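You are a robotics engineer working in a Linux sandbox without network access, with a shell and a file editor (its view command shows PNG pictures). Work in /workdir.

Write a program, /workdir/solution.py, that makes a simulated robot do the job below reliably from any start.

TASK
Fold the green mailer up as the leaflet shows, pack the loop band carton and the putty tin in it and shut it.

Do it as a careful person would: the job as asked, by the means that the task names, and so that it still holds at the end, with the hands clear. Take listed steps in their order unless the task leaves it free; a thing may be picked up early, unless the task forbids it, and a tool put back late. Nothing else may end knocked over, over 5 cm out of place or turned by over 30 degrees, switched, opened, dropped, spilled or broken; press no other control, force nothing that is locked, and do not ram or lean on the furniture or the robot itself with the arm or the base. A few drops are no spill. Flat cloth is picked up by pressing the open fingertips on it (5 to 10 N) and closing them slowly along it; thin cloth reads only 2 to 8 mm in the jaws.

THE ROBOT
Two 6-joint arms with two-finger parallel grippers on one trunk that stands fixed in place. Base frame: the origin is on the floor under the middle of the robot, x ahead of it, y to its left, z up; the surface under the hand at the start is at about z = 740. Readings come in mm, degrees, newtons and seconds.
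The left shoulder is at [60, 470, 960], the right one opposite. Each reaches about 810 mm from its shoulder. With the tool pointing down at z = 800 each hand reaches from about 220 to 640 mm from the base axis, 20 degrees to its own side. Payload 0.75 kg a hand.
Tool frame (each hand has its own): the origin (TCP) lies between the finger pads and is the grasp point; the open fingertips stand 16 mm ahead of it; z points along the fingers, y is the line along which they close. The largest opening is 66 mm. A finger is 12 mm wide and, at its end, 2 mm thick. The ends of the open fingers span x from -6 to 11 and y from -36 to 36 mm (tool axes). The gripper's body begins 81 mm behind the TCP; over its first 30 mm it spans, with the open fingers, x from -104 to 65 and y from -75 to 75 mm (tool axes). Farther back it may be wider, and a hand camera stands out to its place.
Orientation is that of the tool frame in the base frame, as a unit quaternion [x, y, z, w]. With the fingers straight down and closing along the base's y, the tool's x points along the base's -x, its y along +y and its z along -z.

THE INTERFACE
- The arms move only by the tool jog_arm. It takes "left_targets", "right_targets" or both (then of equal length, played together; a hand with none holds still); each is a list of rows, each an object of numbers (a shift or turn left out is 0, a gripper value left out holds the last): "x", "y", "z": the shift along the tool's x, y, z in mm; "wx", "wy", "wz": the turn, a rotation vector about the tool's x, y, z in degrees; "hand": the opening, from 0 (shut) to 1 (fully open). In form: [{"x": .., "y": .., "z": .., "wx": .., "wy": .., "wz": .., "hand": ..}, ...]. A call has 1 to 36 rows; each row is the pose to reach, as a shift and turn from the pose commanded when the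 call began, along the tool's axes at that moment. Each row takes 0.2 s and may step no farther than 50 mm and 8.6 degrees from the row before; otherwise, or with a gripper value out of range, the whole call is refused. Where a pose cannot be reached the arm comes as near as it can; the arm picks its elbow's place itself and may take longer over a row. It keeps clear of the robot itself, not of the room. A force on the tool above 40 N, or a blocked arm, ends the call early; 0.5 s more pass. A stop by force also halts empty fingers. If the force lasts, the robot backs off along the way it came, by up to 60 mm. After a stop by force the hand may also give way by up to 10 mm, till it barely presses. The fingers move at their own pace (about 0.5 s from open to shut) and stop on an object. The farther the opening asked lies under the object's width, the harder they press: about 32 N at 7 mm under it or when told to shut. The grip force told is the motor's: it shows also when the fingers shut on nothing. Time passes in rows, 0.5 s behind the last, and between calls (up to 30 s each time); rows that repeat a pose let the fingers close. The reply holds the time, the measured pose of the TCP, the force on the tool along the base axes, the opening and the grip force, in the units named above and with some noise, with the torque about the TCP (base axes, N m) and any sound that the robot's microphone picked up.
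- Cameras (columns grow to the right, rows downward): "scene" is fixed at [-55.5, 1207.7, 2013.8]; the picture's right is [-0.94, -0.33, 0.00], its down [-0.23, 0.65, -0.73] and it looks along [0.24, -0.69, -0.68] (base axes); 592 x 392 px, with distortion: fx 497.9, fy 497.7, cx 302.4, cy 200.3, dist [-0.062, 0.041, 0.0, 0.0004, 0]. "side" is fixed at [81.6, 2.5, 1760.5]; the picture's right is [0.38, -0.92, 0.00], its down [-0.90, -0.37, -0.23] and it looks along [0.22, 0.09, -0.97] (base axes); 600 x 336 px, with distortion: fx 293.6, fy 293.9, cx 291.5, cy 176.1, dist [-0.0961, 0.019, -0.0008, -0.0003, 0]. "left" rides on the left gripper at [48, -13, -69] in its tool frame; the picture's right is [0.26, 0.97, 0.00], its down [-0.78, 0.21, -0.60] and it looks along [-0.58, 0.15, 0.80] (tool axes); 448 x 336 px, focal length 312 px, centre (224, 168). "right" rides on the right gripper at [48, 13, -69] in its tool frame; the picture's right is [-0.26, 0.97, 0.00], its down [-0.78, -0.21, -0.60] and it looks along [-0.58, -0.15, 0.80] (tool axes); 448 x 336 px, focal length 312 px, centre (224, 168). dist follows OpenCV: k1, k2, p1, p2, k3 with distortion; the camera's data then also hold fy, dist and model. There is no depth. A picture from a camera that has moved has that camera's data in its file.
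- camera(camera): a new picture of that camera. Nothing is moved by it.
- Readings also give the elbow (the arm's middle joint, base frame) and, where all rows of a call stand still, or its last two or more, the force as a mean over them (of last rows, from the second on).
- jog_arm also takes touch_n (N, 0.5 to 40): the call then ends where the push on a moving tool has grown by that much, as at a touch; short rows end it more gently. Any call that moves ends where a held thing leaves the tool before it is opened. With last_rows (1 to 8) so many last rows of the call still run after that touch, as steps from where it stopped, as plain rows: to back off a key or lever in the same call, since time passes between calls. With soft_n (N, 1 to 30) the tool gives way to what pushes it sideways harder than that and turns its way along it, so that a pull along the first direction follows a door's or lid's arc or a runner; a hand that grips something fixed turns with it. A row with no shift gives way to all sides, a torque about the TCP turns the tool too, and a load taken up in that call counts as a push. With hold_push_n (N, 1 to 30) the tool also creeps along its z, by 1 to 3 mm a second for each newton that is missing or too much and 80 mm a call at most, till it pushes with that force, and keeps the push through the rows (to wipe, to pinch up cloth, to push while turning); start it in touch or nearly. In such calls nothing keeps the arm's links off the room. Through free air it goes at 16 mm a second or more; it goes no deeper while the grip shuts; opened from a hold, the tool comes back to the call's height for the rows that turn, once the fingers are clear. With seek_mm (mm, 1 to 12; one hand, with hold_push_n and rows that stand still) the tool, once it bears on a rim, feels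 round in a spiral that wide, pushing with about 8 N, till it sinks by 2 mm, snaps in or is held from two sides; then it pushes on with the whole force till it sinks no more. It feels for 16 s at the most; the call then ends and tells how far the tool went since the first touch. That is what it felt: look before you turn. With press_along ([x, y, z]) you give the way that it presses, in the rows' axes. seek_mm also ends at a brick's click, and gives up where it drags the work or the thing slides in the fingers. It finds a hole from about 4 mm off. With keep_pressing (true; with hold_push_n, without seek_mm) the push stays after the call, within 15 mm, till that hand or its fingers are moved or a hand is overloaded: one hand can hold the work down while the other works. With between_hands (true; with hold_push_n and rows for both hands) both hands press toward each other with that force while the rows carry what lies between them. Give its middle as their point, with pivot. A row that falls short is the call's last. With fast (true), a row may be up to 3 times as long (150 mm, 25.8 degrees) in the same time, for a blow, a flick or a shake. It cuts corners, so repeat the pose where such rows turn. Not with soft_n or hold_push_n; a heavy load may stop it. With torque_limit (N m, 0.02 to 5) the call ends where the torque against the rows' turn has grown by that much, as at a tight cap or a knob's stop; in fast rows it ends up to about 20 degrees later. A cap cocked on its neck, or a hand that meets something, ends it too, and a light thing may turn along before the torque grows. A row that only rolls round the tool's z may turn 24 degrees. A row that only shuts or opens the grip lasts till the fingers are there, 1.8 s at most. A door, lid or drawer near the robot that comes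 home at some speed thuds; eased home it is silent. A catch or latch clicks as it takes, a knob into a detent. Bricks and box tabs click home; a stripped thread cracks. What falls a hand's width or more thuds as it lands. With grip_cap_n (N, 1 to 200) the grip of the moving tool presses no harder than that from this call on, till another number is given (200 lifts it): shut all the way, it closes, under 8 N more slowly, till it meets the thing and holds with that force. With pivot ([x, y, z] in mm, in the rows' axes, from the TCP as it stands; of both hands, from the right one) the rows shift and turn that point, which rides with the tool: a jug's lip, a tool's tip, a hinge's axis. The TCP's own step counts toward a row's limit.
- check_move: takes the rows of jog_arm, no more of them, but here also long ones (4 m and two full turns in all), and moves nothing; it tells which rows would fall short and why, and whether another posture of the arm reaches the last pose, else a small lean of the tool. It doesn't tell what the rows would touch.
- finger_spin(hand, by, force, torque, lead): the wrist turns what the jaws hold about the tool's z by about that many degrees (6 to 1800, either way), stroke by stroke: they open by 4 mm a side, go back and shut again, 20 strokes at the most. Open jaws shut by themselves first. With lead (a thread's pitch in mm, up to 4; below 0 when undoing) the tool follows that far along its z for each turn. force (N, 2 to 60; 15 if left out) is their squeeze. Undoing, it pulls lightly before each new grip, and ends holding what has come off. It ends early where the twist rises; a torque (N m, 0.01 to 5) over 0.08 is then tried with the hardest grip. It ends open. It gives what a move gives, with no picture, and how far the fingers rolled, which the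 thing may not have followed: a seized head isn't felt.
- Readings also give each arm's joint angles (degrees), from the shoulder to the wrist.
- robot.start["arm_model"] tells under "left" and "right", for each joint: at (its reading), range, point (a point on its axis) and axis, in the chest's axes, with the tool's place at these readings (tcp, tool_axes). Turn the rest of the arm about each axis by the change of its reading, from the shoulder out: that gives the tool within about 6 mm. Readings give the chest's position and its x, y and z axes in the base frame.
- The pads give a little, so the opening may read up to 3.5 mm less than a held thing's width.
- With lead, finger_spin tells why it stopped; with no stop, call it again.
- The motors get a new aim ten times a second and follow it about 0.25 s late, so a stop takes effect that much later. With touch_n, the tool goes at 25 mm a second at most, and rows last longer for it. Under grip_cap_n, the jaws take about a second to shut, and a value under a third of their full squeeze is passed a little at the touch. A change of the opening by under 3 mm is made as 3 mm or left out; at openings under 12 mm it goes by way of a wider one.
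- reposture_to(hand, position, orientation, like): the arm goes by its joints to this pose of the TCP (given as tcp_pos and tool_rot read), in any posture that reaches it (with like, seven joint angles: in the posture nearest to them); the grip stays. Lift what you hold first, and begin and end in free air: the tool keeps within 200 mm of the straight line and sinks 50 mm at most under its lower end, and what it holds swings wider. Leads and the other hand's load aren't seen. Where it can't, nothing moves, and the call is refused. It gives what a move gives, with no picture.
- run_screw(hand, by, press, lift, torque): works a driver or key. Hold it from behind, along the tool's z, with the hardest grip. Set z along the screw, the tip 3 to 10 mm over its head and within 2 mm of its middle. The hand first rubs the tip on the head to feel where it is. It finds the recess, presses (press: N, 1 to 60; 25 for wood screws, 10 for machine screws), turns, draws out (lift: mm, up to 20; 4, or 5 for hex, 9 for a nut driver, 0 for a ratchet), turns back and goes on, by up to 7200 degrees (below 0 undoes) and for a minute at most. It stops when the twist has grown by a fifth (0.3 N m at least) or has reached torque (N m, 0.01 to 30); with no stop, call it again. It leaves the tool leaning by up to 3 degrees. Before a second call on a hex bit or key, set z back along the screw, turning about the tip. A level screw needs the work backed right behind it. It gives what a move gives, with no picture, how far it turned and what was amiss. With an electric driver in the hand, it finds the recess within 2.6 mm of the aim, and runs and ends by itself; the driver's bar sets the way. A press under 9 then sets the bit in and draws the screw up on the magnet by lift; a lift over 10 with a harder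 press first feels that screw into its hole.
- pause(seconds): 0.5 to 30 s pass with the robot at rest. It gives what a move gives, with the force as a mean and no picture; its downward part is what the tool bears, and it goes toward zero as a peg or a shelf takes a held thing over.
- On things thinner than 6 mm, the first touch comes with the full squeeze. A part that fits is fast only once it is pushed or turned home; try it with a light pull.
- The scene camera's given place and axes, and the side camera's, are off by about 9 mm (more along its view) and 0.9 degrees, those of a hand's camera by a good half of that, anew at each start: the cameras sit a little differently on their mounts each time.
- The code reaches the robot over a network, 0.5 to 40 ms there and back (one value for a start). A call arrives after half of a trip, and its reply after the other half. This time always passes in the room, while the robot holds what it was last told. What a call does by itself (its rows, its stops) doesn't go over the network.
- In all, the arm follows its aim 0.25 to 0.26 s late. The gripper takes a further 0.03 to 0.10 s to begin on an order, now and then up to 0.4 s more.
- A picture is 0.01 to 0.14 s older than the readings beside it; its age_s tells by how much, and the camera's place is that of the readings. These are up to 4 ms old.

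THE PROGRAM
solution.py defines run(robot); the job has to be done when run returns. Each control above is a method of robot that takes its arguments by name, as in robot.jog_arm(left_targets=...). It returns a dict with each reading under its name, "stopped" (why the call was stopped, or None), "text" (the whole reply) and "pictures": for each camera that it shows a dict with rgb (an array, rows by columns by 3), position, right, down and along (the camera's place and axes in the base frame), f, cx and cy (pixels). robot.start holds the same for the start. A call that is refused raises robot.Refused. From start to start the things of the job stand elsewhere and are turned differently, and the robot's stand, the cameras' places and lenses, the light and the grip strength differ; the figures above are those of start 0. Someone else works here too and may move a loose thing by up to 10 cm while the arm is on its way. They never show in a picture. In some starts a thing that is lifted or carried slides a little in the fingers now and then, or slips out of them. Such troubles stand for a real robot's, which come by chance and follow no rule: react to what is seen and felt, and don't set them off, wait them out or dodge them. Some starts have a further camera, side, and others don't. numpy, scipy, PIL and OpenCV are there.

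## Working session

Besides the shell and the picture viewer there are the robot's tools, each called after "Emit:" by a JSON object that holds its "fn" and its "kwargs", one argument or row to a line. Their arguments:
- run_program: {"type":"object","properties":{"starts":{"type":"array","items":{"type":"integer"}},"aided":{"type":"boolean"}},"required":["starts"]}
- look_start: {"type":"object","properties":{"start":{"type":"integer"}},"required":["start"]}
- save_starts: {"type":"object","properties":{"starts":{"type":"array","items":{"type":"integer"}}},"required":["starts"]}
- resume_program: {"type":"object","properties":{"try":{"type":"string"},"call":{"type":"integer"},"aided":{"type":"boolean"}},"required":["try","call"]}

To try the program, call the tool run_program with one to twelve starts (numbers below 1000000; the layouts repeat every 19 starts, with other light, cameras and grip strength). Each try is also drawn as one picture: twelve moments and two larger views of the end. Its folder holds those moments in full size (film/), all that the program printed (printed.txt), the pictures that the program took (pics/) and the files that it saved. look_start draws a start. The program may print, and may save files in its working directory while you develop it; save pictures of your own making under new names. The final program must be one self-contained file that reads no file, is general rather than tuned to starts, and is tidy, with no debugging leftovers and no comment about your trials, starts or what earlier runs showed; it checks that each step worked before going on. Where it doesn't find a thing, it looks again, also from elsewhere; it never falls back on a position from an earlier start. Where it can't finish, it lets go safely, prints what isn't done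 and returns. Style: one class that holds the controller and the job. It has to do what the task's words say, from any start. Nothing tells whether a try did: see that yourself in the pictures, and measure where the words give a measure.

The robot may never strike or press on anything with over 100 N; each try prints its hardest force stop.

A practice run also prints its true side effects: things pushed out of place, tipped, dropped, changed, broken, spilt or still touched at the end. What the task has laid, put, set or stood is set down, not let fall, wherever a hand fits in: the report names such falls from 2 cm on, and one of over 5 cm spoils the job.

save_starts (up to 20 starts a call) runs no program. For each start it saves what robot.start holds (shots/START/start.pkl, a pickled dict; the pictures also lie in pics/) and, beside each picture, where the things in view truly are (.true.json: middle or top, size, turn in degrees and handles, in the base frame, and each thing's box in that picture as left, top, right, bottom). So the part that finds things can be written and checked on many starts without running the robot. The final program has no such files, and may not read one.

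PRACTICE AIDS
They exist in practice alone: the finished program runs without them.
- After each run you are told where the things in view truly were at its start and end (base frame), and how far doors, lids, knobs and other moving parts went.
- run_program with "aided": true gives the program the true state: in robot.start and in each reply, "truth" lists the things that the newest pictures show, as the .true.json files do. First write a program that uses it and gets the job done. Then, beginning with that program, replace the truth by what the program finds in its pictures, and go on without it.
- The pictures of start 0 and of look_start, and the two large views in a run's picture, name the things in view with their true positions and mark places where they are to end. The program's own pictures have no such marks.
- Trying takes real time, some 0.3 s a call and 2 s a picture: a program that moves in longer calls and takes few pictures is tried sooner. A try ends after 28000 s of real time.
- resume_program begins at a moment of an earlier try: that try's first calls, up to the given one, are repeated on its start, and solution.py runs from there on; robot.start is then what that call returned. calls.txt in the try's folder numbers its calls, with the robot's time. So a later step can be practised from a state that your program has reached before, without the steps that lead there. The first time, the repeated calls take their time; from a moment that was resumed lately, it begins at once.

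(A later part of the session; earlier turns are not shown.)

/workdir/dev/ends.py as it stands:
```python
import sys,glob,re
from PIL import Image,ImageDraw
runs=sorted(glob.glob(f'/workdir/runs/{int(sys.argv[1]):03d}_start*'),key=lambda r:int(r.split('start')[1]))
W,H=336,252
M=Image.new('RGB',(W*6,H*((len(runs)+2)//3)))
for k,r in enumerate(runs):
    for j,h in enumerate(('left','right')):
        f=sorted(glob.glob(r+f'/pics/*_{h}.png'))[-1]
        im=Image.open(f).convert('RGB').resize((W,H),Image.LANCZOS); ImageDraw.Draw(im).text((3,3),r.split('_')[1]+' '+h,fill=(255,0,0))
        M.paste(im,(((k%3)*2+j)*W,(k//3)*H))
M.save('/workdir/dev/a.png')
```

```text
truly, parts that move: green mailer left inner wall turns from 90 (shut) to 0 (open) degrees: 0 at the start, 0 to 109.2 on the way, 85.9 at the end; green mailer left wall top turns from 90 (shut) to 0 (open) degrees: 0 at the start, 0 to 98.4 on the way, 93.5 at the end; green mailer left back ear turns from 90 (shut) to 0 (open) degrees: 0 at the start, -62.2 to 141.7 on the way, 89.6 at the end; green mailer left outer wall turns from 90 (shut) to 0 (open) degrees: 0 at the start, 0 to 90.4 on the way, 89.6 at the end; green mailer left lid wing turns from 90 (shut) to 0 (open) degrees: 0 at the start, -26.6 to 93.3 on the way, 89 at the end; green mailer right back ear turns from 90 (shut) to 0 (open) degrees: 0 at the start, -62.2 to 147.8 on the way, 89.6 at the end; green mailer right lid wing turns from 90 (shut) to 0 (open) degrees: 0 at the start, 0 to 93.1 on the way, 87.9 at the end; green mailer left front ear turns from 90 (shut) to 0 (open) degrees: -0 at the start, -63 to 141.5 on the way, 89.5 at the end
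The mailer is folded, packed and shut.

start 395: the program ran to its end; ended at 838 s after 381 calls; force stops 0; side effects: none; picture: runs/090_start395/film.png
truly, at the start (base frame, mm): green mailer middle [256.0, 21.0, 741.0], turned -109.0 degrees; loop band carton middle [217.0, 363.0, 749.0], turned -98.0 degrees; green mailer inside top [260.0, 20.0, 743.0], turned -109.0 degrees; putty tin middle [345.0, -275.0, 749.0], turned -106.0 degrees; green mailer left inner wall middle [320.0, 210.0, 741.0], turned to 0.0 degrees (shut 90.0, open 0.0); green mailer right back ear middle [303.0, -124.0, 741.0], turned to 0.0 degrees (shut 90.0, open 0.0); green mailer right outer wall middle [214.0, -102.0, 741.0], turned to 0.0 degrees (shut 90.0, open 0.0); green mailer left wall top middle [309.0, 177.0, 741.0], turned to 0.0 degrees (shut 90.0, open 0.0); green mailer right wall top middle [203.0, -135.0, 741.0], turned to 0.0 degrees (shut 90.0, open 0.0); green mailer left outer wall middle [298.0, 144.0, 741.0], turned to 0.0 degrees (shut 90.0, open 0.0); green mailer right inner wall middle [192.0, -167.0, 741.0], turned to 0.0 degrees (shut 90.0, open 0.0); green mailer back wall middle [344.0, -9.0, 741.0], turned to -0.0 degrees (shut 90.0, open 0.0); green mailer left back ear middle [382.0, 108.0, 741.0], turned to 0.0 degrees (shut 90.0, open 0.0); green mailer right lid wing middle [396.0, -143.0, 741.0], turned to 0.0 degrees (shut 90.0, open 0.0); green mailer left front ear middle [208.0, 166.0, 741.0], turned to -0.0 degrees (shut 90.0, open 0.0); green mailer lid middle [431.0, -38.0, 741.0], turned to -0.0 degrees (shut 90.0, open 0.0)
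truly, at the end (base frame, mm): green mailer middle [408.0, -5.0, 741.0], turned -88.0 degrees; loop band carton middle [409.0, 31.0, 752.0], turned 1.0 degrees; green mailer inside top [412.0, -5.0, 743.0], turned -88.0 degrees; putty tin middle [399.0, -41.0, 752.0], turned -75.0 degrees; thumb nut middle [400.0, 425.0, 747.0], turned 180.0 degrees; thumb nut middle [400.0, 485.0, 747.0], turned 180.0 degrees; thumb nut middle [460.0, 425.0, 747.0], turned 180.0 degrees; thumb nut middle [460.0, 485.0, 747.0], turned 180.0 degrees; cover rail middle [430.0, 554.0, 744.0], turned 0.0 degrees; cover rail middle [430.0, 610.0, 744.0], turned 0.0 degrees; green mailer right wall top middle [411.0, -101.0, 805.0], turned to 88.0 degrees (shut 90.0, open 0.0); green mailer left wall top middle [405.0, 90.0, 804.0], turned to 93.2 degrees (shut 90.0, open 0.0); green mailer right outer wall middle [411.0, -104.0, 773.0], turned to 89.6 degrees (shut 90.0, open 0.0); green mailer right inner wall middle [411.0, -97.0, 774.0], turned to 91.4 degrees (shut 90.0, open 0.0); green mailer right lid wing middle [411.0, -93.0, 779.0], turned to 89.0 degrees (shut 90.0, open 0.0); green mailer left outer wall middle [405.0, 93.0, 773.0], turned to 89.6 degrees (shut 90.0, open 0.0)
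truly, parts that move: green mailer left inner wall turns from 90 (shut) to 0 (open) degrees: 0 at the start, 0 to 108.1 on the way, 86.2 at the end; green mailer right back ear turns from 90 (shut) to 0 (open) degrees: 0 at the start, -60.2 to 147.1 on the way, 89.6 at the end; green mailer right outer wall turns from 90 (shut) to 0 (open) degrees: 0 at the start, -0.1 to 90.4 on the way, 89.6 at the end; green mailer left wall top turns from 90 (shut) to 0 (open) degrees: 0 at the start, 0 to 98.4 on the way, 93.2 at the end; green mailer right wall top turns from 90 (shut) to 0 (open) degrees: 0 at the start, 0 to 98.4 on the way, 88 at the end; green mailer left outer wall turns from 90 (shut) to 0 (open) degrees: 0 at the start, -0.2 to 90.4 on the way, 89.6 at the end; green mailer right inner wall turns from 90 (shut) to 0 (open) degrees: 0 at the start, 0 to 111.4 on the way, 91.4 at the end; green mailer back wall turns from 90 (shut) to 0 (open) degrees: -0 at the start, -0 to 156.6 on the way, 91 at the end
The mailer is folded, packed and shut.

start 396: the program ran to its end; ended at 854 s after 395 calls; force stops 0; side effects: none; picture: runs/090_start396/film.png
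truly, at the start (base frame, mm): green mailer middle [311.0, -11.0, 741.0], turned -88.0 degrees; loop band carton middle [234.0, 358.0, 749.0], turned -5.0 degrees; green mailer inside top [315.0, -11.0, 743.0], turned -88.0 degrees; putty tin middle [430.0, -255.0, 749.0], turned 87.0 degrees; green mailer right outer wall middle [314.0, -141.0, 741.0], turned to 0.0 degrees (shut 90.0, open 0.0); green mailer right wall top middle [315.0, -176.0, 741.0], turned to 0.0 degrees (shut 90.0, open 0.0); green mailer right back ear middle [406.0, -131.0, 741.0], turned to 0.0 degrees (shut 90.0, open 0.0); green mailer right inner wall middle [316.0, -210.0, 741.0], turned to 0.0 degrees (shut 90.0, open 0.0); green mailer back wall middle [404.0, -8.0, 741.0], turned to -0.0 degrees (shut 90.0, open 0.0); green mailer right front ear middle [222.0, -136.0, 741.0], turned to -0.0 degrees (shut 90.0, open 0.0); green mailer front wall middle [218.0, -13.0, 741.0], turned to 0.0 degrees (shut 90.0, open 0.0); green mailer right lid wing middle [499.0, -116.0, 741.0], turned to 0.0 degrees (shut 90.0, open 0.0); green mailer lid middle [495.0, -6.0, 741.0], turned to -0.0 degrees (shut 90.0, open 0.0); green mailer left outer wall middle [307.0, 119.0, 741.0], turned to 0.0 degrees (shut 90.0, open 0.0); green mailer left wall top middle [306.0, 154.0, 741.0], turned to 0.0 degrees (shut 90.0, open 0.0); green mailer left back ear middle [399.0, 114.0, 741.0], turned to 0.0 degrees (shut 90.0, open 0.0)
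truly, at the end (base frame, mm): green mailer middle [398.0, -6.0, 741.0], turned -90.0 degrees; loop band carton middle [399.0, 30.0, 752.0], turned 179.0 degrees; green mailer inside top [402.0, -6.0, 743.0], turned -90.0 degrees; putty tin middle [389.0, -40.0, 752.0], turned 114.0 degrees; thumb nut middle [400.0, 425.0, 747.0], turned 180.0 degrees; thumb nut middle [400.0, 485.0, 747.0], turned 180.0 degrees; thumb nut middle [460.0, 425.0, 747.0], turned 180.0 degrees; thumb nut middle [460.0, 485.0, 747.0], turned 180.0 degrees; cover rail middle [430.0, 554.0, 744.0], turned 0.0 degrees; cover rail middle [430.0, 610.0, 744.0], turned 0.0 degrees; green mailer right wall top middle [397.0, -101.0, 804.0], turned to 90.5 degrees (shut 90.0, open 0.0); green mailer left wall top middle [399.0, 90.0, 804.0], turned to 91.7 degrees (shut 90.0, open 0.0); green mailer right front ear middle [363.0, -100.0, 772.0], turned to 89.5 degrees (shut 90.0, open 0.0); green mailer right outer wall middle [397.0, -104.0, 773.0], turned to 89.6 degrees (shut 90.0, open 0.0); green mailer left front ear middle [364.0, 90.0, 772.0], turned to 89.5 degrees (shut 90.0, open 0.0); green mailer left outer wall middle [399.0, 93.0, 773.0], turned to 89.6 degrees (shut 90.0, open 0.0)
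truly, parts that move: green mailer right outer wall turns from 90 (shut) to 0 (open) degrees: 0 at the start, -0.1 to 90.4 on the way, 89.6 at the end; green mailer right wall top turns from 90 (shut) to 0 (open) degrees: 0 at the start, 0 to 98.1 on the way, 90.5 at the end; green mailer right back ear turns from 90 (shut) to 0 (open) degrees: 0 at the start, -65.3 to 148.6 on the way, 89.6 at the end; green mailer right inner wall turns from 90 (shut) to 0 (open) degrees: 0 at the start, 0 to 110.9 on the way, 89.1 at the end; green mailer back wall turns from 90 (shut) to 0 (open) degrees: -0 at the start, -0.1 to 158.2 on the way, 91.1 at the end; green mailer right front ear turns from 90 (shut) to 0 (open) degrees: -0 at the start, -65 to 140.7 on the way, 89.5 at the end; green mailer front wall turns from 90 (shut) to 0 (open) degrees: 0 at the start, 0 to 156.9 on the way, 89.3 at the end; green mailer right lid wing turns from 90 (shut) to 0 (open) degrees: 0 at the start, 0 to 94.4 on the way, 88.7 at the end
The mailer is folded, packed and shut.

start 397: the program ran to its end; ended at 868 s after 402 calls; force stops 0; side effects: none; picture: runs/090_start397/film.png
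truly, at the start (base frame, mm): green mailer middle [337.0, 22.0, 741.0], turned -129.0 degrees; loop band carton middle [335.0, 343.0, 749.0], turned -140.0 degrees; green mailer inside top [341.0, 20.0, 743.0], turned -129.0 degrees; putty tin middle [423.0, -277.0, 749.0], turned -29.0 degrees; green mailer left front ear middle [343.0, 175.0, 741.0], turned to -0.0 degrees (shut 90.0, open 0.0); green mailer right back ear middle [332.0, -131.0, 741.0], turned to 0.0 degrees (shut 90.0, open 0.0); green mailer front wall middle [265.0, 80.0, 741.0], turned to 0.0 degrees (shut 90.0, open 0.0); green mailer left outer wall middle [419.0, 124.0, 741.0], turned to 0.0 degrees (shut 90.0, open 0.0); green mailer back wall middle [410.0, -36.0, 741.0], turned to -0.0 degrees (shut 90.0, open 0.0); green mailer right outer wall middle [256.0, -79.0, 741.0], turned to 0.0 degrees (shut 90.0, open 0.0); green mailer left wall top middle [441.0, 151.0, 741.0], turned to 0.0 degrees (shut 90.0, open 0.0); green mailer right wall top middle [234.0, -106.0, 741.0], turned to 0.0 degrees (shut 90.0, open 0.0); green mailer right lid wing middle [413.0, -180.0, 741.0], turned to 0.0 degrees (shut 90.0, open 0.0); green mailer left inner wall middle [462.0, 177.0, 741.0], turned to 0.0 degrees (shut 90.0, open 0.0); green mailer right inner wall middle [213.0, -133.0, 741.0], turned to 0.0 degrees (shut 90.0, open 0.0); green mailer lid middle [481.0, -93.0, 741.0], turned to -0.0 degrees (shut 90.0, open 0.0)
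truly, at the end (base frame, mm): green mailer middle [406.0, -7.0, 741.0], turned -90.0 degrees; loop band carton middle [410.0, 28.0, 752.0], turned 0.0 degrees; green mailer inside top [410.0, -7.0, 743.0], turned -90.0 degrees; putty tin middle [396.0, -45.0, 752.0], turned 5.0 degrees; thumb nut middle [450.0, 475.0, 747.0], turned 180.0 degrees; thumb nut middle [450.0, 535.0, 747.0], turned 180.0 degrees; thumb nut middle [510.0, 475.0, 747.0], turned 180.0 degrees; thumb nut middle [510.0, 535.0, 747.0], turned 180.0 degrees; cover rail middle [480.0, 604.0, 744.0], turned 0.0 degrees; green mailer right wall top middle [406.0, -102.0, 805.0], turned to 90.3 degrees (shut 90.0, open 0.0); green mailer left wall top middle [405.0, 88.0, 804.0], turned to 92.6 degrees (shut 90.0, open 0.0); green mailer right front ear middle [372.0, -102.0, 772.0], turned to 89.5 degrees (shut 90.0, open 0.0); green mailer right outer wall middle [406.0, -105.0, 773.0], turned to 89.6 degrees (shut 90.0, open 0.0); green mailer right inner wall middle [406.0, -98.0, 773.0], turned to 89.3 degrees (shut 90.0, open 0.0); green mailer right lid wing middle [407.0, -94.0, 779.0], turned to 88.8 degrees (shut 90.0, open 0.0); green mailer right back ear middle [440.0, -102.0, 771.0], turned to 89.5 degrees (shut 90.0, open 0.0)
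truly, parts that move: green mailer left front ear turns from 90 (shut) to 0 (open) degrees: -0 at the start, -68.1 to 141.3 on the way, 89.5 at the end; green mailer right back ear turns from 90 (shut) to 0 (open) degrees: 0 at the start, -62.5 to 147.7 on the way, 89.5 at the end; green mailer front wall turns from 90 (shut) to 0 (open) degrees: 0 at the start, 0 to 157.9 on the way, 89.3 at the end; green mailer left outer wall turns from 90 (shut) to 0 (open) degrees: 0 at the start, -0.1 to 90.4 on the way, 89.6 at the end; green mailer back wall turns from 90 (shut) to 0 (open) degrees: -0 at the start, -0.1 to 157.3 on the way, 90.7 at the end; green mailer right outer wall turns from 90 (shut) to 0 (open) degrees: 0 at the start, -0.1 to 90.4 on the way, 89.6 at the end; green mailer left wall top turns from 90 (shut) to 0 (open) degrees: 0 at the start, 0 to 98.4 on the way, 92.6 at the end; green mailer right wall top turns from 90 (shut) to 0 (open) degrees: 0 at the start, 0 to 98.4 on the way, 90.3 at the end
The mailer is folded, packed and shut.

start 398: the program ran to its end; ended at 909 s after 421 calls; force stops 0; side effects: none; picture: runs/090_start398/film.png
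truly, at the start (base frame, mm): green mailer middle [324.0, -86.0, 741.0], turned -78.0 degrees; loop band carton middle [348.0, 343.0, 749.0], turned 99.0 degrees; green mailer inside top [327.0, -85.0, 743.0], turned -78.0 degrees; putty tin middle [562.0, -261.0, 749.0], turned -169.0 degrees; green mailer left inner wall middle [282.0, 109.0, 741.0], turned to 0.0 degrees (shut 90.0, open 0.0); green mailer left wall top middle [289.0, 76.0, 741.0], turned to 0.0 degrees (shut 90.0, open 0.0); green mailer left outer wall middle [297.0, 42.0, 741.0], turned to 0.0 degrees (shut 90.0, open 0.0); green mailer left back ear middle [388.0, 53.0, 741.0], turned to 0.0 degrees (shut 90.0, open 0.0); green mailer left front ear middle [209.0, 15.0, 741.0], turned to -0.0 degrees (shut 90.0, open 0.0); green mailer left lid wing middle [482.0, 61.0, 741.0], turned to 0.0 degrees (shut 90.0, open 0.0); green mailer back wall middle [415.0, -66.0, 741.0], turned to -0.0 degrees (shut 90.0, open 0.0); thumb nut middle [450.0, 375.0, 747.0], turned 180.0 degrees; green mailer lid middle [504.0, -48.0, 741.0], turned to -0.0 degrees (shut 90.0, open 0.0); green mailer front wall middle [233.0, -105.0, 741.0], turned to 0.0 degrees (shut 90.0, open 0.0); thumb nut middle [510.0, 375.0, 747.0], turned 180.0 degrees; thumb nut middle [450.0, 435.0, 747.0], turned 180.0 degrees
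truly, at the end (base frame, mm): green mailer middle [413.0, 2.0, 741.0], turned -91.0 degrees; loop band carton middle [416.0, 38.0, 752.0], turned 0.0 degrees; green mailer inside top [417.0, 2.0, 743.0], turned -91.0 degrees; putty tin middle [404.0, -33.0, 752.0], turned 102.0 degrees; thumb nut middle [450.0, 375.0, 747.0], turned 180.0 degrees; thumb nut middle [450.0, 435.0, 747.0], turned 180.0 degrees; thumb nut middle [510.0, 375.0, 747.0], turned 180.0 degrees; thumb nut middle [510.0, 435.0, 747.0], turned 180.0 degrees; cover rail middle [480.0, 504.0, 744.0], turned 0.0 degrees; cover rail middle [480.0, 560.0, 744.0], turned 0.0 degrees; green mailer left wall top middle [414.0, 97.0, 805.0], turned to 89.3 degrees (shut 90.0, open 0.0); green mailer right wall top middle [412.0, -93.0, 805.0], turned to 90.3 degrees (shut 90.0, open 0.0); green mailer left front ear middle [380.0, 97.0, 772.0], turned to 89.5 degrees (shut 90.0, open 0.0); green mailer left outer wall middle [414.0, 100.0, 773.0], turned to 89.6 degrees (shut 90.0, open 0.0); green mailer right front ear middle [378.0, -93.0, 772.0], turned to 89.5 degrees (shut 90.0, open 0.0); green mailer right outer wall middle [412.0, -97.0, 773.0], turned to 89.6 degrees (shut 90.0, open 0.0)
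truly, parts that move: green mailer left inner wall turns from 90 (shut) to 0 (open) degrees: 0 at the start, 0 to 111.4 on the way, 90.1 at the end; green mailer left wall top turns from 90 (shut) to 0 (open) degrees: 0 at the start, 0 to 96.1 on the way, 89.3 at the end; green mailer left outer wall turns from 90 (shut) to 0 (open) degrees: 0 at the start, 0 to 90.4 on the way, 89.6 at the end; green mailer left back ear turns from 90 (shut) to 0 (open) degrees: 0 at the start, -58.8 to 138.3 on the way, 89.6 at the end; green mailer left front ear turns from 90 (shut) to 0 (open) degrees: -0 at the start, -71.5 to 141.5 on the way, 89.5 at the end; green mailer left lid wing turns from 90 (shut) to 0 (open) degrees: 0 at the start, -26.9 to 93.5 on the way, 89 at the end; green mailer back wall turns from 90 (shut) to 0 (open) degrees: -0 at the start, -0 to 156.2 on the way, 91.2 at the end; green mailer lid turns from 90 (shut) to 0 (open) degrees: -0 at the start, -3.1 to 91 on the way, 91 at the end
The mailer is folded, packed and shut.

start 408: the program ran to its end; ended at 906 s after 420 calls; force stops 0; side effects: none; picture: runs/090_start408/film.png
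truly, at the start (base frame, mm): green mailer middle [272.0, -114.0, 741.0], turned -96.0 degrees; loop band carton middle [331.0, 306.0, 749.0], turned -82.0 degrees; green mailer inside top [276.0, -114.0, 743.0], turned -96.0 degrees; putty tin middle [399.0, -368.0, 749.0], turned -52.0 degrees; green mailer left back ear middle [376.0, -1.0, 741.0], turned to 0.0 degrees (shut 90.0, open 0.0); green mailer left wall top middle [289.0, 50.0, 741.0], turned to 0.0 degrees (shut 90.0, open 0.0); green mailer left outer wall middle [286.0, 16.0, 741.0], turned to 0.0 degrees (shut 90.0, open 0.0); green mailer left inner wall middle [293.0, 85.0, 741.0], turned to 0.0 degrees (shut 90.0, open 0.0); green mailer left lid wing middle [468.0, -23.0, 741.0], turned to 0.0 degrees (shut 90.0, open 0.0); green mailer left front ear middle [194.0, 17.0, 741.0], turned to -0.0 degrees (shut 90.0, open 0.0); green mailer back wall middle [365.0, -123.0, 741.0], turned to -0.0 degrees (shut 90.0, open 0.0); green mailer right back ear middle [351.0, -245.0, 741.0], turned to 0.0 degrees (shut 90.0, open 0.0); green mailer right inner wall middle [252.0, -312.0, 741.0], turned to 0.0 degrees (shut 90.0, open 0.0); green mailer right wall top middle [255.0, -278.0, 741.0], turned to 0.0 degrees (shut 90.0, open 0.0); green mailer right outer wall middle [259.0, -243.0, 741.0], turned to 0.0 degrees (shut 90.0, open 0.0); green mailer right lid wing middle [445.0, -242.0, 741.0], turned to 0.0 degrees (shut 90.0, open 0.0)
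truly, at the end (base frame, mm): green mailer middle [407.0, -2.0, 741.0], turned -92.0 degrees; loop band carton middle [409.0, 36.0, 752.0], turned 179.0 degrees; green mailer inside top [411.0, -2.0, 743.0], turned -92.0 degrees; putty tin middle [394.0, -35.0, 752.0], turned 7.0 degrees; thumb nut middle [400.0, 385.0, 747.0], turned -180.0 degrees; thumb nut middle [400.0, 325.0, 747.0], turned -180.0 degrees; cover rail middle [430.0, 454.0, 744.0], turned 0.0 degrees; thumb nut middle [460.0, 385.0, 747.0], turned -180.0 degrees; thumb nut middle [460.0, 325.0, 747.0], turned -180.0 degrees; cover rail middle [430.0, 510.0, 744.0], turned 0.0 degrees; green mailer right wall top middle [404.0, -97.0, 804.0], turned to 90.7 degrees (shut 90.0, open 0.0); green mailer left wall top middle [409.0, 94.0, 804.0], turned to 91.4 degrees (shut 90.0, open 0.0); green mailer right outer wall middle [404.0, -100.0, 773.0], turned to 89.6 degrees (shut 90.0, open 0.0); green mailer right front ear middle [370.0, -96.0, 772.0], turned to 89.5 degrees (shut 90.0, open 0.0); green mailer left front ear middle [375.0, 94.0, 772.0], turned to 89.5 degrees (shut 90.0, open 0.0); green mailer left outer wall middle [409.0, 97.0, 773.0], turned to 89.6 degrees (shut 90.0, open 0.0)
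truly, parts that move: green mailer left back ear turns from 90 (shut) to 0 (open) degrees: 0 at the start, -65.3 to 136.8 on the way, 89.6 at the end; green mailer left wall top turns from 90 (shut) to 0 (open) degrees: 0 at the start, -0.6 to 98.4 on the way, 91.4 at the end; green mailer left outer wall turns from 90 (shut) to 0 (open) degrees: 0 at the start, 0 to 90.4 on the way, 89.6 at the end; green mailer left inner wall turns from 90 (shut) to 0 (open) degrees: 0 at the start, -0.6 to 110.5 on the way, 88 at the end; green mailer left lid wing turns from 90 (shut) to 0 (open) degrees: 0 at the start, -29.2 to 93.8 on the way, 89 at the end; green mailer left front ear turns from 90 (shut) to 0 (open) degrees: -0 at the start, -69.4 to 142 on the way, 89.5 at the end; green mailer back wall turns from 90 (shut) to 0 (open) degrees: -0 at the start, -0.1 to 158.2 on the way, 91.1 at the end; green mailer right back ear turns from 90 (shut) to 0 (open) degrees: 0 at the start, -65.3 to 147.4 on the way, 89.6 at the end
The mailer is folded, packed and shut.

start 399: the program ran to its end; ended at 846 s after 390 calls; force stops 0; side effects: none; picture: runs/090_start399/film.png
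truly, at the start (base frame, mm): green mailer middle [348.0, 68.0, 741.0], turned -107.0 degrees; loop band carton middle [416.0, 370.0, 749.0], turned 153.0 degrees; green mailer inside top [352.0, 67.0, 743.0], turned -107.0 degrees; putty tin middle [296.0, -256.0, 749.0], turned 154.0 degrees; green mailer left inner wall middle [406.0, 259.0, 741.0], turned to 0.0 degrees (shut 90.0, open 0.0); green mailer left wall top middle [396.0, 226.0, 741.0], turned to 0.0 degrees (shut 90.0, open 0.0); green mailer right outer wall middle [311.0, -56.0, 741.0], turned to 0.0 degrees (shut 90.0, open 0.0); green mailer left outer wall middle [386.0, 193.0, 741.0], turned to 0.0 degrees (shut 90.0, open 0.0); green mailer right back ear middle [401.0, -76.0, 741.0], turned to 0.0 degrees (shut 90.0, open 0.0); green mailer right wall top middle [301.0, -90.0, 741.0], turned to 0.0 degrees (shut 90.0, open 0.0); green mailer left front ear middle [296.0, 212.0, 741.0], turned to -0.0 degrees (shut 90.0, open 0.0); green mailer right inner wall middle [291.0, -123.0, 741.0], turned to 0.0 degrees (shut 90.0, open 0.0); green mailer back wall middle [438.0, 41.0, 741.0], turned to -0.0 degrees (shut 90.0, open 0.0); green mailer right front ear middle [225.0, -23.0, 741.0], turned to -0.0 degrees (shut 90.0, open 0.0); green mailer left back ear middle [471.0, 159.0, 741.0], turned to 0.0 degrees (shut 90.0, open 0.0); green mailer right lid wing middle [494.0, -91.0, 741.0], turned to 0.0 degrees (shut 90.0, open 0.0)
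truly, at the end (base frame, mm): green mailer middle [403.0, -13.0, 741.0], turned -89.0 degrees; loop band carton middle [405.0, 24.0, 752.0], turned 0.0 degrees; green mailer inside top [407.0, -13.0, 743.0], turned -89.0 degrees; putty tin middle [393.0, -49.0, 752.0], turned -175.0 degrees; thumb nut middle [450.0, 475.0, 747.0], turned 180.0 degrees; thumb nut middle [450.0, 535.0, 747.0], turned 180.0 degrees; thumb nut middle [510.0, 475.0, 747.0], turned 180.0 degrees; thumb nut middle [510.0, 535.0, 747.0], turned 180.0 degrees; cover rail middle [480.0, 604.0, 744.0], turned 0.0 degrees; green mailer right wall top middle [405.0, -108.0, 805.0], turned to 90.4 degrees (shut 90.0, open 0.0); green mailer right front ear middle [370.0, -108.0, 772.0], turned to 89.5 degrees (shut 90.0, open 0.0); green mailer right outer wall middle [405.0, -111.0, 773.0], turned to 89.6 degrees (shut 90.0, open 0.0); green mailer right inner wall middle [405.0, -104.0, 773.0], turned to 89.1 degrees (shut 90.0, open 0.0); green mailer right lid wing middle [405.0, -100.0, 779.0], turned to 88.9 degrees (shut 90.0, open 0.0); green mailer left wall top middle [401.0, 83.0, 805.0], turned to 89.9 degrees (shut 90.0, open 0.0); green mailer right back ear middle [438.0, -107.0, 771.0], turned to 89.6 degrees (shut 90.0, open 0.0)
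truly, parts that move: green mailer left inner wall turns from 90 (shut) to 0 (open) degrees: 0 at the start, 0 to 109.5 on the way, 89.4 at the end; green mailer left wall top turns from 90 (shut) to 0 (open) degrees: 0 at the start, 0 to 98.5 on the way, 89.9 at the end; green mailer right outer wall turns from 90 (shut) to 0 (open) degrees: 0 at the start, -0.1 to 90.4 on the way, 89.6 at the end; green mailer left outer wall turns from 90 (shut) to 0 (open) degrees: 0 at the start, 0 to 90.4 on the way, 89.6 at the end; green mailer right back ear turns from 90 (shut) to 0 (open) degrees: 0 at the start, -64.8 to 146.8 on the way, 89.6 at the end; green mailer right wall top turns from 90 (shut) to 0 (open) degrees: 0 at the start, 0 to 97.9 on the way, 90.4 at the end; green mailer left front ear turns from 90 (shut) to 0 (open) degrees: -0 at the start, -66.9 to 143.3 on the way, 89.5 at the end; green mailer right inner wall turns from 90 (shut) to 0 (open) degrees: 0 at the start, 0 to 111.1 on the way, 89.1 at the end
The mailer is folded, packed and shut.

start 400: the program ran to its end; ended at 862 s after 392 calls; force stops 0; side effects: none; picture: runs/090_start400/film.png
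truly, at the start (base frame, mm): green mailer middle [303.0, 64.0, 741.0], turned -102.0 degrees; loop band carton middle [302.0, 439.0, 749.0], turned 100.0 degrees; green mailer inside top [307.0, 64.0, 743.0], turned -102.0 degrees; putty tin middle [421.0, -267.0, 749.0], turned 132.0 degrees; green mailer left inner wall middle [344.0, 259.0, 741.0], turned to 0.0 degrees (shut 90.0, open 0.0); thumb nut middle [400.0, 425.0, 747.0], turned 180.0 degrees; green mailer left wall top middle [337.0, 226.0, 741.0], turned to 0.0 degrees (shut 90.0, open 0.0); thumb nut middle [460.0, 425.0, 747.0], turned 180.0 degrees; green mailer left outer wall middle [330.0, 192.0, 741.0], turned to 0.0 degrees (shut 90.0, open 0.0); thumb nut middle [400.0, 485.0, 747.0], turned 180.0 degrees; green mailer right outer wall middle [277.0, -63.0, 741.0], turned to 0.0 degrees (shut 90.0, open 0.0); green mailer right wall top middle [270.0, -97.0, 741.0], turned to 0.0 degrees (shut 90.0, open 0.0); green mailer left back ear middle [418.0, 166.0, 741.0], turned to 0.0 degrees (shut 90.0, open 0.0); green mailer right inner wall middle [263.0, -130.0, 741.0], turned to 0.0 degrees (shut 90.0, open 0.0); thumb nut middle [460.0, 485.0, 747.0], turned 180.0 degrees; green mailer right back ear middle [368.0, -74.0, 741.0], turned to 0.0 degrees (shut 90.0, open 0.0)
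truly, at the end (base frame, mm): green mailer middle [402.0, -3.0, 741.0], turned -92.0 degrees; loop band carton middle [404.0, 35.0, 752.0], turned -2.0 degrees; green mailer inside top [406.0, -3.0, 743.0], turned -92.0 degrees; putty tin middle [392.0, -37.0, 752.0], turned 160.0 degrees; thumb nut middle [400.0, 425.0, 747.0], turned 180.0 degrees; thumb nut middle [400.0, 485.0, 747.0], turned 180.0 degrees; thumb nut middle [460.0, 425.0, 747.0], turned 180.0 degrees; thumb nut middle [460.0, 485.0, 747.0], turned 180.0 degrees; cover rail middle [430.0, 554.0, 744.0], turned 0.0 degrees; cover rail middle [430.0, 610.0, 744.0], turned 0.0 degrees; green mailer right wall top middle [399.0, -98.0, 804.0], turned to 91.6 degrees (shut 90.0, open 0.0); green mailer left wall top middle [405.0, 93.0, 805.0], turned to 90.0 degrees (shut 90.0, open 0.0); green mailer right outer wall middle [399.0, -101.0, 773.0], turned to 89.6 degrees (shut 90.0, open 0.0); green mailer right front ear middle [365.0, -97.0, 772.0], turned to 89.5 degrees (shut 90.0, open 0.0); green mailer left front ear middle [370.0, 94.0, 772.0], turned to 89.5 degrees (shut 90.0, open 0.0); green mailer right inner wall middle [399.0, -94.0, 773.0], turned to 87.9 degrees (shut 90.0, open 0.0)
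truly, parts that move: green mailer left inner wall turns from 90 (shut) to 0 (open) degrees: 0 at the start, 0 to 108.1 on the way, 89.4 at the end; green mailer left wall top turns from 90 (shut) to 0 (open) degrees: 0 at the start, 0 to 98.4 on the way, 90 at the end; green mailer left outer wall turns from 90 (shut) to 0 (open) degrees: 0 at the start, -0.3 to 90.4 on the way, 89.6 at the end; green mailer right outer wall turns from 90 (shut) to 0 (open) degrees: 0 at the start, -0.1 to 90.4 on the way, 89.6 at the end; green mailer right wall top turns from 90 (shut) to 0 (open) degrees: 0 at the start, 0 to 98.3 on the way, 91.6 at the end; green mailer left back ear turns from 90 (shut) to 0 (open) degrees: 0 at the start, -64.3 to 139.5 on the way, 89.6 at the end; green mailer right inner wall turns from 90 (shut) to 0 (open) degrees: 0 at the start, 0 to 110.7 on the way, 87.9 at the end; green mailer right back ear turns from 90 (shut) to 0 (open) degrees: 0 at the start, -64.3 to 148.1 on the way, 89.5 at the end
The mailer is folded, packed and shut.

start 401: the program ran to its end; ended at 851 s after 394 calls; force stops 0; side effects: none; picture: runs/090_start401/film.png
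truly, at the start (base frame, mm): green mailer middle [350.0, 25.0, 741.0], turned -124.0 degrees; loop band carton middle [395.0, 333.0, 749.0], turned 117.0 degrees; green mailer inside top [353.0, 22.0, 743.0], turned -124.0 degrees; putty tin middle [337.0, -236.0, 749.0], turned -42.0 degrees; green mailer left inner wall middle [462.0, 189.0, 741.0], turned to 0.0 degrees (shut 90.0, open 0.0); thumb nut middle [450.0, 425.0, 747.0], turned 180.0 degrees; thumb nut middle [510.0, 425.0, 747.0], turned 180.0 degrees; green mailer left wall top middle [443.0, 161.0, 741.0], turned to 0.0 degrees (shut 90.0, open 0.0); green mailer left front ear middle [343.0, 177.0, 741.0], turned to -0.0 degrees (shut 90.0, open 0.0); green mailer left outer wall middle [423.0, 132.0, 741.0], turned to 0.0 degrees (shut 90.0, open 0.0); thumb nut middle [450.0, 485.0, 747.0], turned 180.0 degrees; thumb nut middle [510.0, 485.0, 747.0], turned 180.0 degrees; green mailer right outer wall middle [277.0, -83.0, 741.0], turned to 0.0 degrees (shut 90.0, open 0.0); green mailer right wall top middle [257.0, -112.0, 741.0], turned to 0.0 degrees (shut 90.0, open 0.0); green mailer right inner wall middle [238.0, -140.0, 741.0], turned to 0.0 degrees (shut 90.0, open 0.0); green mailer right front ear middle [205.0, -25.0, 741.0], turned to -0.0 degrees (shut 90.0, open 0.0)
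truly, at the end (base frame, mm): green mailer middle [404.0, -7.0, 741.0], turned -90.0 degrees; loop band carton middle [409.0, 30.0, 752.0], turned 0.0 degrees; green mailer inside top [408.0, -7.0, 743.0], turned -90.0 degrees; putty tin middle [392.0, -42.0, 752.0], turned -43.0 degrees; thumb nut middle [450.0, 425.0, 747.0], turned 180.0 degrees; thumb nut middle [450.0, 485.0, 747.0], turned 180.0 degrees; thumb nut middle [510.0, 425.0, 747.0], turned 180.0 degrees; thumb nut middle [510.0, 485.0, 747.0], turned 180.0 degrees; cover rail middle [480.0, 554.0, 744.0], turned 0.0 degrees; cover rail middle [480.0, 610.0, 744.0], turned 0.0 degrees; green mailer right wall top middle [404.0, -102.0, 804.0], turned to 94.5 degrees (shut 90.0, open 0.0); green mailer left wall top middle [404.0, 88.0, 805.0], turned to 89.6 degrees (shut 90.0, open 0.0); green mailer right front ear middle [369.0, -102.0, 772.0], turned to 89.5 degrees (shut 90.0, open 0.0); green mailer right outer wall middle [404.0, -105.0, 773.0], turned to 89.6 degrees (shut 90.0, open 0.0); green mailer right lid wing middle [404.0, -95.0, 779.0], turned to 87.9 degrees (shut 90.0, open 0.0); green mailer right inner wall middle [404.0, -99.0, 773.0], turned to 85.9 degrees (shut 90.0, open 0.0)
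truly, parts that move: green mailer left inner wall turns from 90 (shut) to 0 (open) degrees: 0 at the start, 0 to 110.6 on the way, 89.8 at the end; green mailer left wall top turns from 90 (shut) to 0 (open) degrees: 0 at the start, 0 to 98.3 on the way, 89.6 at the end; green mailer left front ear turns from 90 (shut) to 0 (open) degrees: -0 at the start, -68.4 to 142.4 on the way, 89.5 at the end; green mailer left outer wall turns from 90 (shut) to 0 (open) degrees: 0 at the start, -0.2 to 90.4 on the way, 89.6 at the end; green mailer right outer wall turns from 90 (shut) to 0 (open) degrees: 0 at the start, -0.1 to 90.4 on the way, 89.6 at the end; green mailer right wall top turns from 90 (shut) to 0 (open) degrees: 0 at the start, 0 to 97.2 on the way, 94.5 at the end; green mailer right inner wall turns from 90 (shut) to 0 (open) degrees: 0 at the start, 0 to 109.6 on the way, 85.9 at the end; green mailer right front ear turns from 90 (shut) to 0 (open) degrees: -0 at the start, -68.4 to 139.9 on the way, 89.5 at the end
The mailer is folded, packed and shut.

start 402: the program ran to its end; ended at 865 s after 405 calls; force stops 0; side effects: none; picture: runs/090_start402/film.png
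truly, at the start (base frame, mm): green mailer middle [319.0, 31.0, 741.0], turned -70.0 degrees; loop band carton middle [475.0, 318.0, 749.0], turned -75.0 degrees; green mailer inside top [323.0, 32.0, 743.0], turned -70.0 degrees; putty tin middle [238.0, -265.0, 749.0], turned -142.0 degrees; green mailer right outer wall middle [363.0, -91.0, 741.0], turned to 0.0 degrees (shut 90.0, open 0.0); green mailer right wall top middle [375.0, -124.0, 741.0], turned to 0.0 degrees (shut 90.0, open 0.0); green mailer right front ear middle [275.0, -115.0, 741.0], turned to -0.0 degrees (shut 90.0, open 0.0); green mailer right inner wall middle [387.0, -156.0, 741.0], turned to 0.0 degrees (shut 90.0, open 0.0); green mailer right back ear middle [447.0, -53.0, 741.0], turned to 0.0 degrees (shut 90.0, open 0.0); green mailer front wall middle [232.0, -1.0, 741.0], turned to 0.0 degrees (shut 90.0, open 0.0); green mailer left outer wall middle [274.0, 153.0, 741.0], turned to 0.0 degrees (shut 90.0, open 0.0); green mailer left back ear middle [363.0, 177.0, 741.0], turned to 0.0 degrees (shut 90.0, open 0.0); green mailer left wall top middle [262.0, 186.0, 741.0], turned to 0.0 degrees (shut 90.0, open 0.0); green mailer back wall middle [406.0, 63.0, 741.0], turned to -0.0 degrees (shut 90.0, open 0.0); green mailer left inner wall middle [251.0, 218.0, 741.0], turned to 0.0 degrees (shut 90.0, open 0.0); green mailer left front ear middle [191.0, 115.0, 741.0], turned to -0.0 degrees (shut 90.0, open 0.0)
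truly, at the end (base frame, mm): green mailer middle [401.0, -6.0, 741.0], turned -92.0 degrees; loop band carton middle [406.0, 31.0, 752.0], turned 178.0 degrees; green mailer inside top [405.0, -6.0, 743.0], turned -92.0 degrees; putty tin middle [391.0, -39.0, 752.0], turned 129.0 degrees; thumb nut middle [400.0, 475.0, 747.0], turned -180.0 degrees; thumb nut middle [460.0, 475.0, 747.0], turned -180.0 degrees; thumb nut middle [400.0, 535.0, 747.0], turned -180.0 degrees; thumb nut middle [460.0, 535.0, 747.0], turned -180.0 degrees; cover rail middle [430.0, 604.0, 744.0], turned 0.0 degrees; green mailer right wall top middle [398.0, -101.0, 805.0], turned to 90.0 degrees (shut 90.0, open 0.0); green mailer left wall top middle [404.0, 89.0, 804.0], turned to 93.2 degrees (shut 90.0, open 0.0); cover rail middle [430.0, 660.0, 744.0], turned 0.0 degrees; green mailer right outer wall middle [398.0, -104.0, 773.0], turned to 89.6 degrees (shut 90.0, open 0.0); green mailer right front ear middle [364.0, -100.0, 772.0], turned to 89.5 degrees (shut 90.0, open 0.0); green mailer right inner wall middle [398.0, -97.0, 773.0], turned to 89.4 degrees (shut 90.0, open 0.0); green mailer right lid wing middle [399.0, -93.0, 779.0], turned to 89.0 degrees (shut 90.0, open 0.0)
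truly, parts that move: green mailer right outer wall turns from 90 (shut) to 0 (open) degrees: 0 at the start, -0.1 to 90.4 on the way, 89.6 at the end; green mailer right wall top turns from 90 (shut) to 0 (open) degrees: 0 at the start, 0 to 98.3 on the way, 90 at the end; green mailer right front ear turns from 90 (shut) to 0 (open) degrees: -0 at the start, -71.4 to 140.8 on the way, 89.5 at the end; green mailer right inner wall turns from 90 (shut) to 0 (open) degrees: 0 at the start, 0 to 110.7 on the way, 89.4 at the end; green mailer right back ear turns from 90 (shut) to 0 (open) degrees: 0 at the start, -59.9 to 149.1 on the way, 89.6 at the end; green mailer front wall turns from 90 (shut) to 0 (open) degrees: 0 at the start, 0 to 158.9 on the way, 89.3 at the end; green mailer left outer wall turns from 90 (shut) to 0 (open) degrees: 0 at the start, -0.1 to 90.4 on the way, 89.6 at the end; green mailer left back ear turns from 90 (shut) to 0 (open) degrees: 0 at the start, -59.9 to 138 on the way, 89.6 at the end
The mailer is folded, packed and shut.
```

```bash
cd /workdir; python3 dev/ends.py 90; for r in runs/090_*; do echo "$r $(grep -c reposture $r/calls.txt) $(cat $r/printed.txt)"; done; cmp solution.py dev/final_090.py && echo same
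```

```text
runs/090_start392 6 The mailer is folded, packed and shut.
runs/090_start393 4 The mailer is folded, packed and shut.
runs/090_start394 12 The mailer is folded, packed and shut.
runs/090_start395 8 The mailer is folded, packed and shut.
runs/090_start396 8 The mailer is folded, packed and shut.
runs/090_start397 6 The mailer is folded, packed and shut.
runs/090_start398 4 The mailer is folded, packed and shut.
runs/090_start399 4 The mailer is folded, packed and shut.
runs/090_start400 4 The mailer is folded, packed and shut.
runs/090_start401 4 The mailer is folded, packed and shut.
runs/090_start402 8 The mailer is folded, packed and shut.
runs/090_start408 6 The mailer is folded, packed and shut.
same
```

View /workdir/dev/a.png

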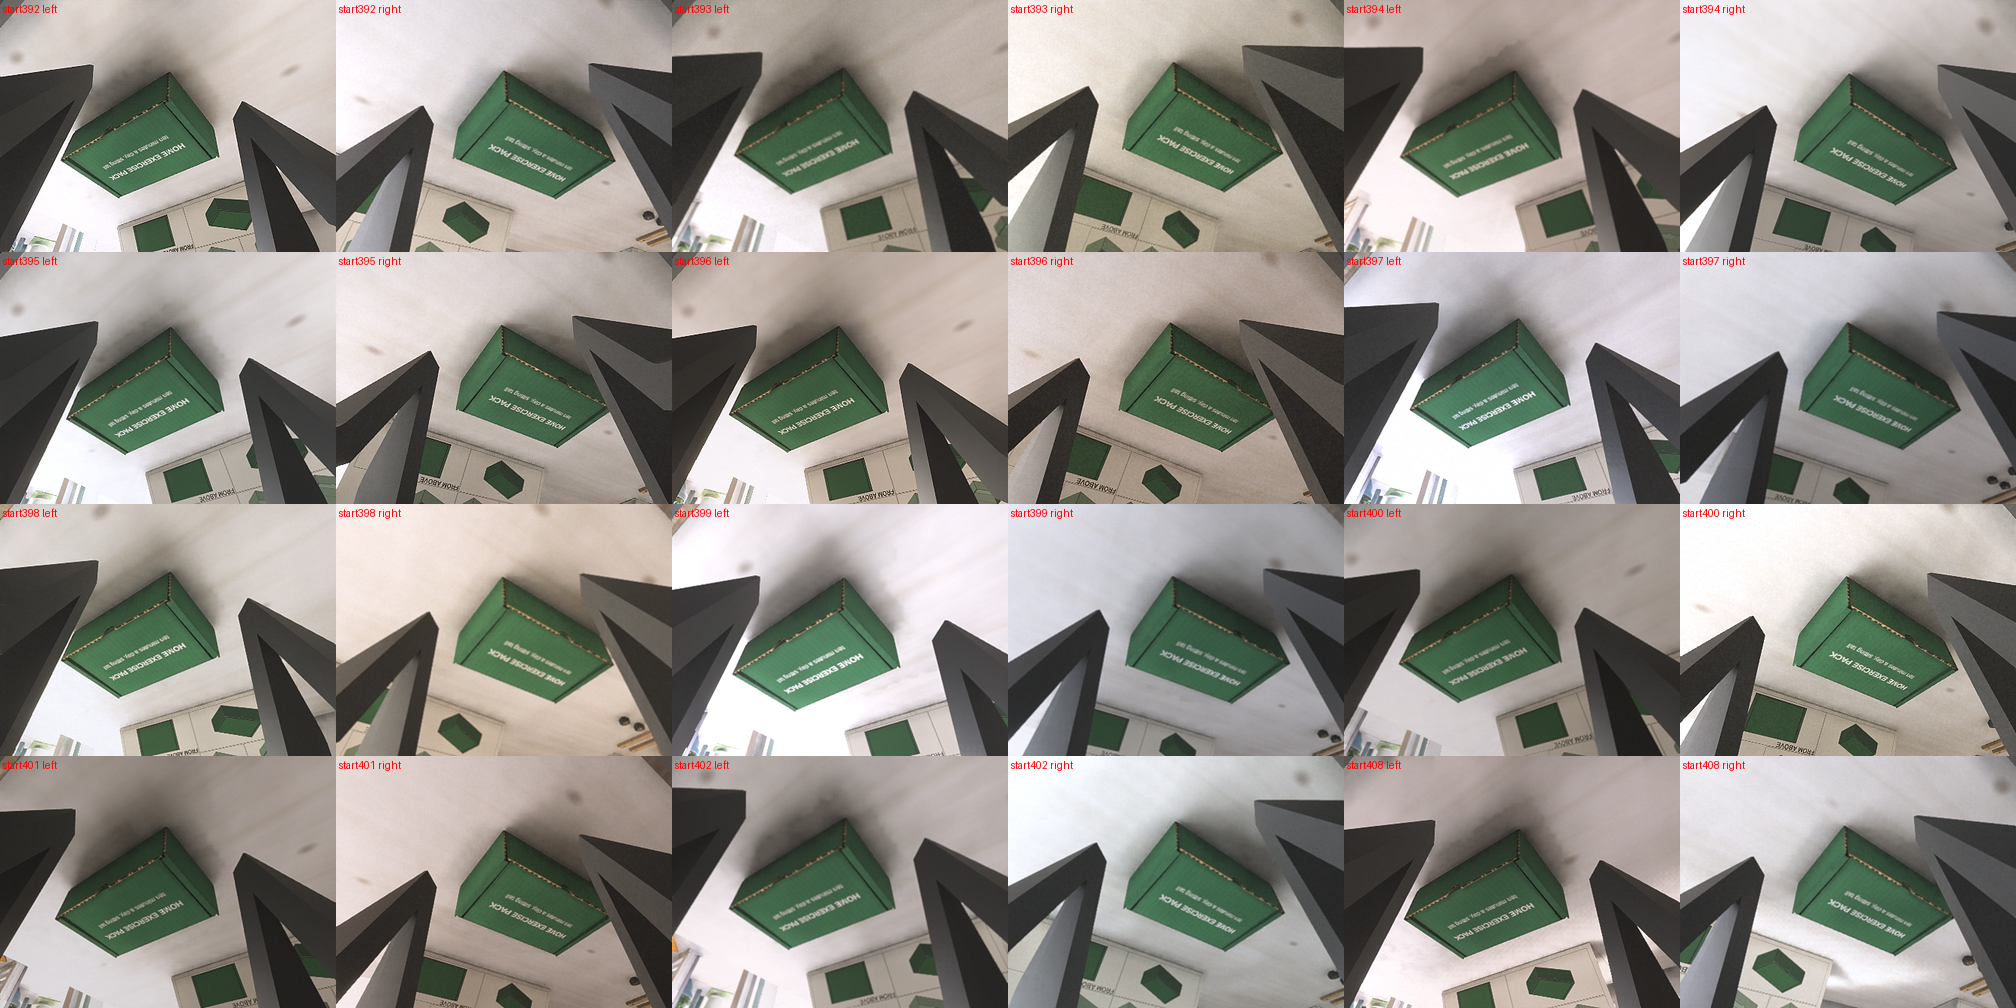

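```bash
cd /workdir && grep -n "reposture" -B14 -A8 src/b_arm.py | sed -n 1,90p; for r in runs/090_*; do echo "$r: $(grep reposture $r/calls.txt | cut -d' ' -f1 | tr '\n' ' ')"; done; for r in runs/089_*; do echo "$r: $(grep reposture $r/calls.txt | cut -d' ' -f1 | tr '\n' ' ') | $(grep SNAP $r/log.txt | awk '{printf "%s:%s ",$3,$1}')"; done
```

```text
90-            weight[:n] += 9.81e-3 * mass * np.cross(axes, centre - points)[:n, 2]
91-        return weight, 1e-3 * np.cross(axes, p + R @ TIP - points) @ np.asarray(push, float)
92-
93-    def motor_pose(self, hand, q, push, drift):
94-        """What to command so that the soft, dragging joints come to rest at q."""
95-        weight, work = self.loads(hand, q, push)
96-        drag = JOINT_DRAG + np.array([0, 0.07 * abs(weight[1]), 0, 0, 0, 0])
97-        return forward(hand, q + np.radians(JOINT_BIAS + JOINT_SAG * weight + JOINT_GIVE * work + drag * drift))[:2]
98-
99-    def anchor(self, hand):
100-        """Commands the present pose anew, so that later shifts start from a known command."""
101-        here = self.pose(hand)
102-        self.drift[hand] = np.zeros(6)
103-        p, R = self.motor_pose(hand, self.joints(hand), here.push, 0.0)
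104:        self.order('reposture_to', hand=hand, position=p.tolist(), orientation=Rotation.from_matrix(R).as_quat().tolist())
105-        self.command[hand], self.aim[hand] = (p, R), here._replace(gap=self.aim[hand].gap)
106-
107-    def steps(self, paths, speed, spin):
108-        """Both hands' paths cut into rows; a path that is shorter waits at its end."""
109-        rows = {hand: [] for hand in paths}
110-        last = {hand: self.aim[hand] for hand in paths}
111-        for k in range(max(map(len, paths.values()))):
112-            goals = {hand: path[min(k, len(path) - 1)] for hand, path in paths.items()}
runs/090_start392: 1 2 252 253 298 299 
runs/090_start393: 1 2 413 414 
runs/090_start394: 1 2 200 201 245 246 350 351 353 354 357 358 
runs/090_start395: 1 2 254 255 364 365 368 369 
runs/090_start396: 1 2 211 212 258 259 315 316 
runs/090_start397: 1 2 244 245 291 292 
runs/090_start398: 1 2 407 408 
runs/090_start399: 1 2 277 278 
runs/090_start400: 1 2 237 238 
runs/090_start401: 1 2 283 284 
runs/090_start402: 1 2 242 243 287 288 391 392 
runs/090_start408: 1 2 253 254 309 310 
runs/089_start380: 1 2 233 234 279 280  | cal:39 aside:83 back:133 front:160 ears:187 right:250 left:295 packed:349 shut:391 end:392 
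runs/089_start381: 1 2 230 231 275 276  | cal:39 aside:62 back:121 front:157 ears:184 right:246 left:291 packed:352 shut:394 end:395 
runs/089_start382: 1 2 281 282  | cal:39 aside:83 back:141 front:166 ears:193 right:252 left:297 packed:351 shut:393 end:394 
runs/089_start383: 1 2 251 252 298 299 400 401  | cal:39 aside:101 back:152 front:178 ears:205 right:267 left:314 packed:368 shut:413 end:414 
runs/089_start384: 1 2 222 223 269 270 373 374  | cal:39 aside:62 back:112 front:149 ears:176 right:240 left:286 packed:341 shut:386 end:387 
runs/089_start385: 1 2 290 291  | cal:39 aside:83 back:141 front:175 ears:202 right:261 left:306 packed:362 shut:404 end:405 
runs/089_start386: 1 2 211 212 257 258  | cal:39 aside:62 back:111 front:137 ears:164 right:227 left:273 packed:327 shut:369 end:370 
runs/089_start387: 1 2 241 242 287 288  | cal:39 aside:83 back:134 front:169 ears:196 right:258 left:303 packed:355 shut:397 end:398 
runs/089_start388: 1 2 231 232  | cal:39 aside:83 back:132 front:159 ears:186 right:247 left:289 packed:343 shut:385 end:386 
runs/089_start389: 1 2 82 83  | cal:39 aside:89 back:147 front:172 ears:199 right:258 left:299 packed:353 shut:395 end:396 
runs/089_start390: 1 2 218 219 364 365  | cal:39 aside:68 back:119 front:145 ears:172 right:234 left:276 packed:332 shut:377 end:378 
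runs/089_start391: 1 2 244 245 290 291 390 391 393 394 397 398  | cal:39 aside:83 back:133 front:170 ears:197 right:261 left:306 packed:358 shut:409 end:410 
```

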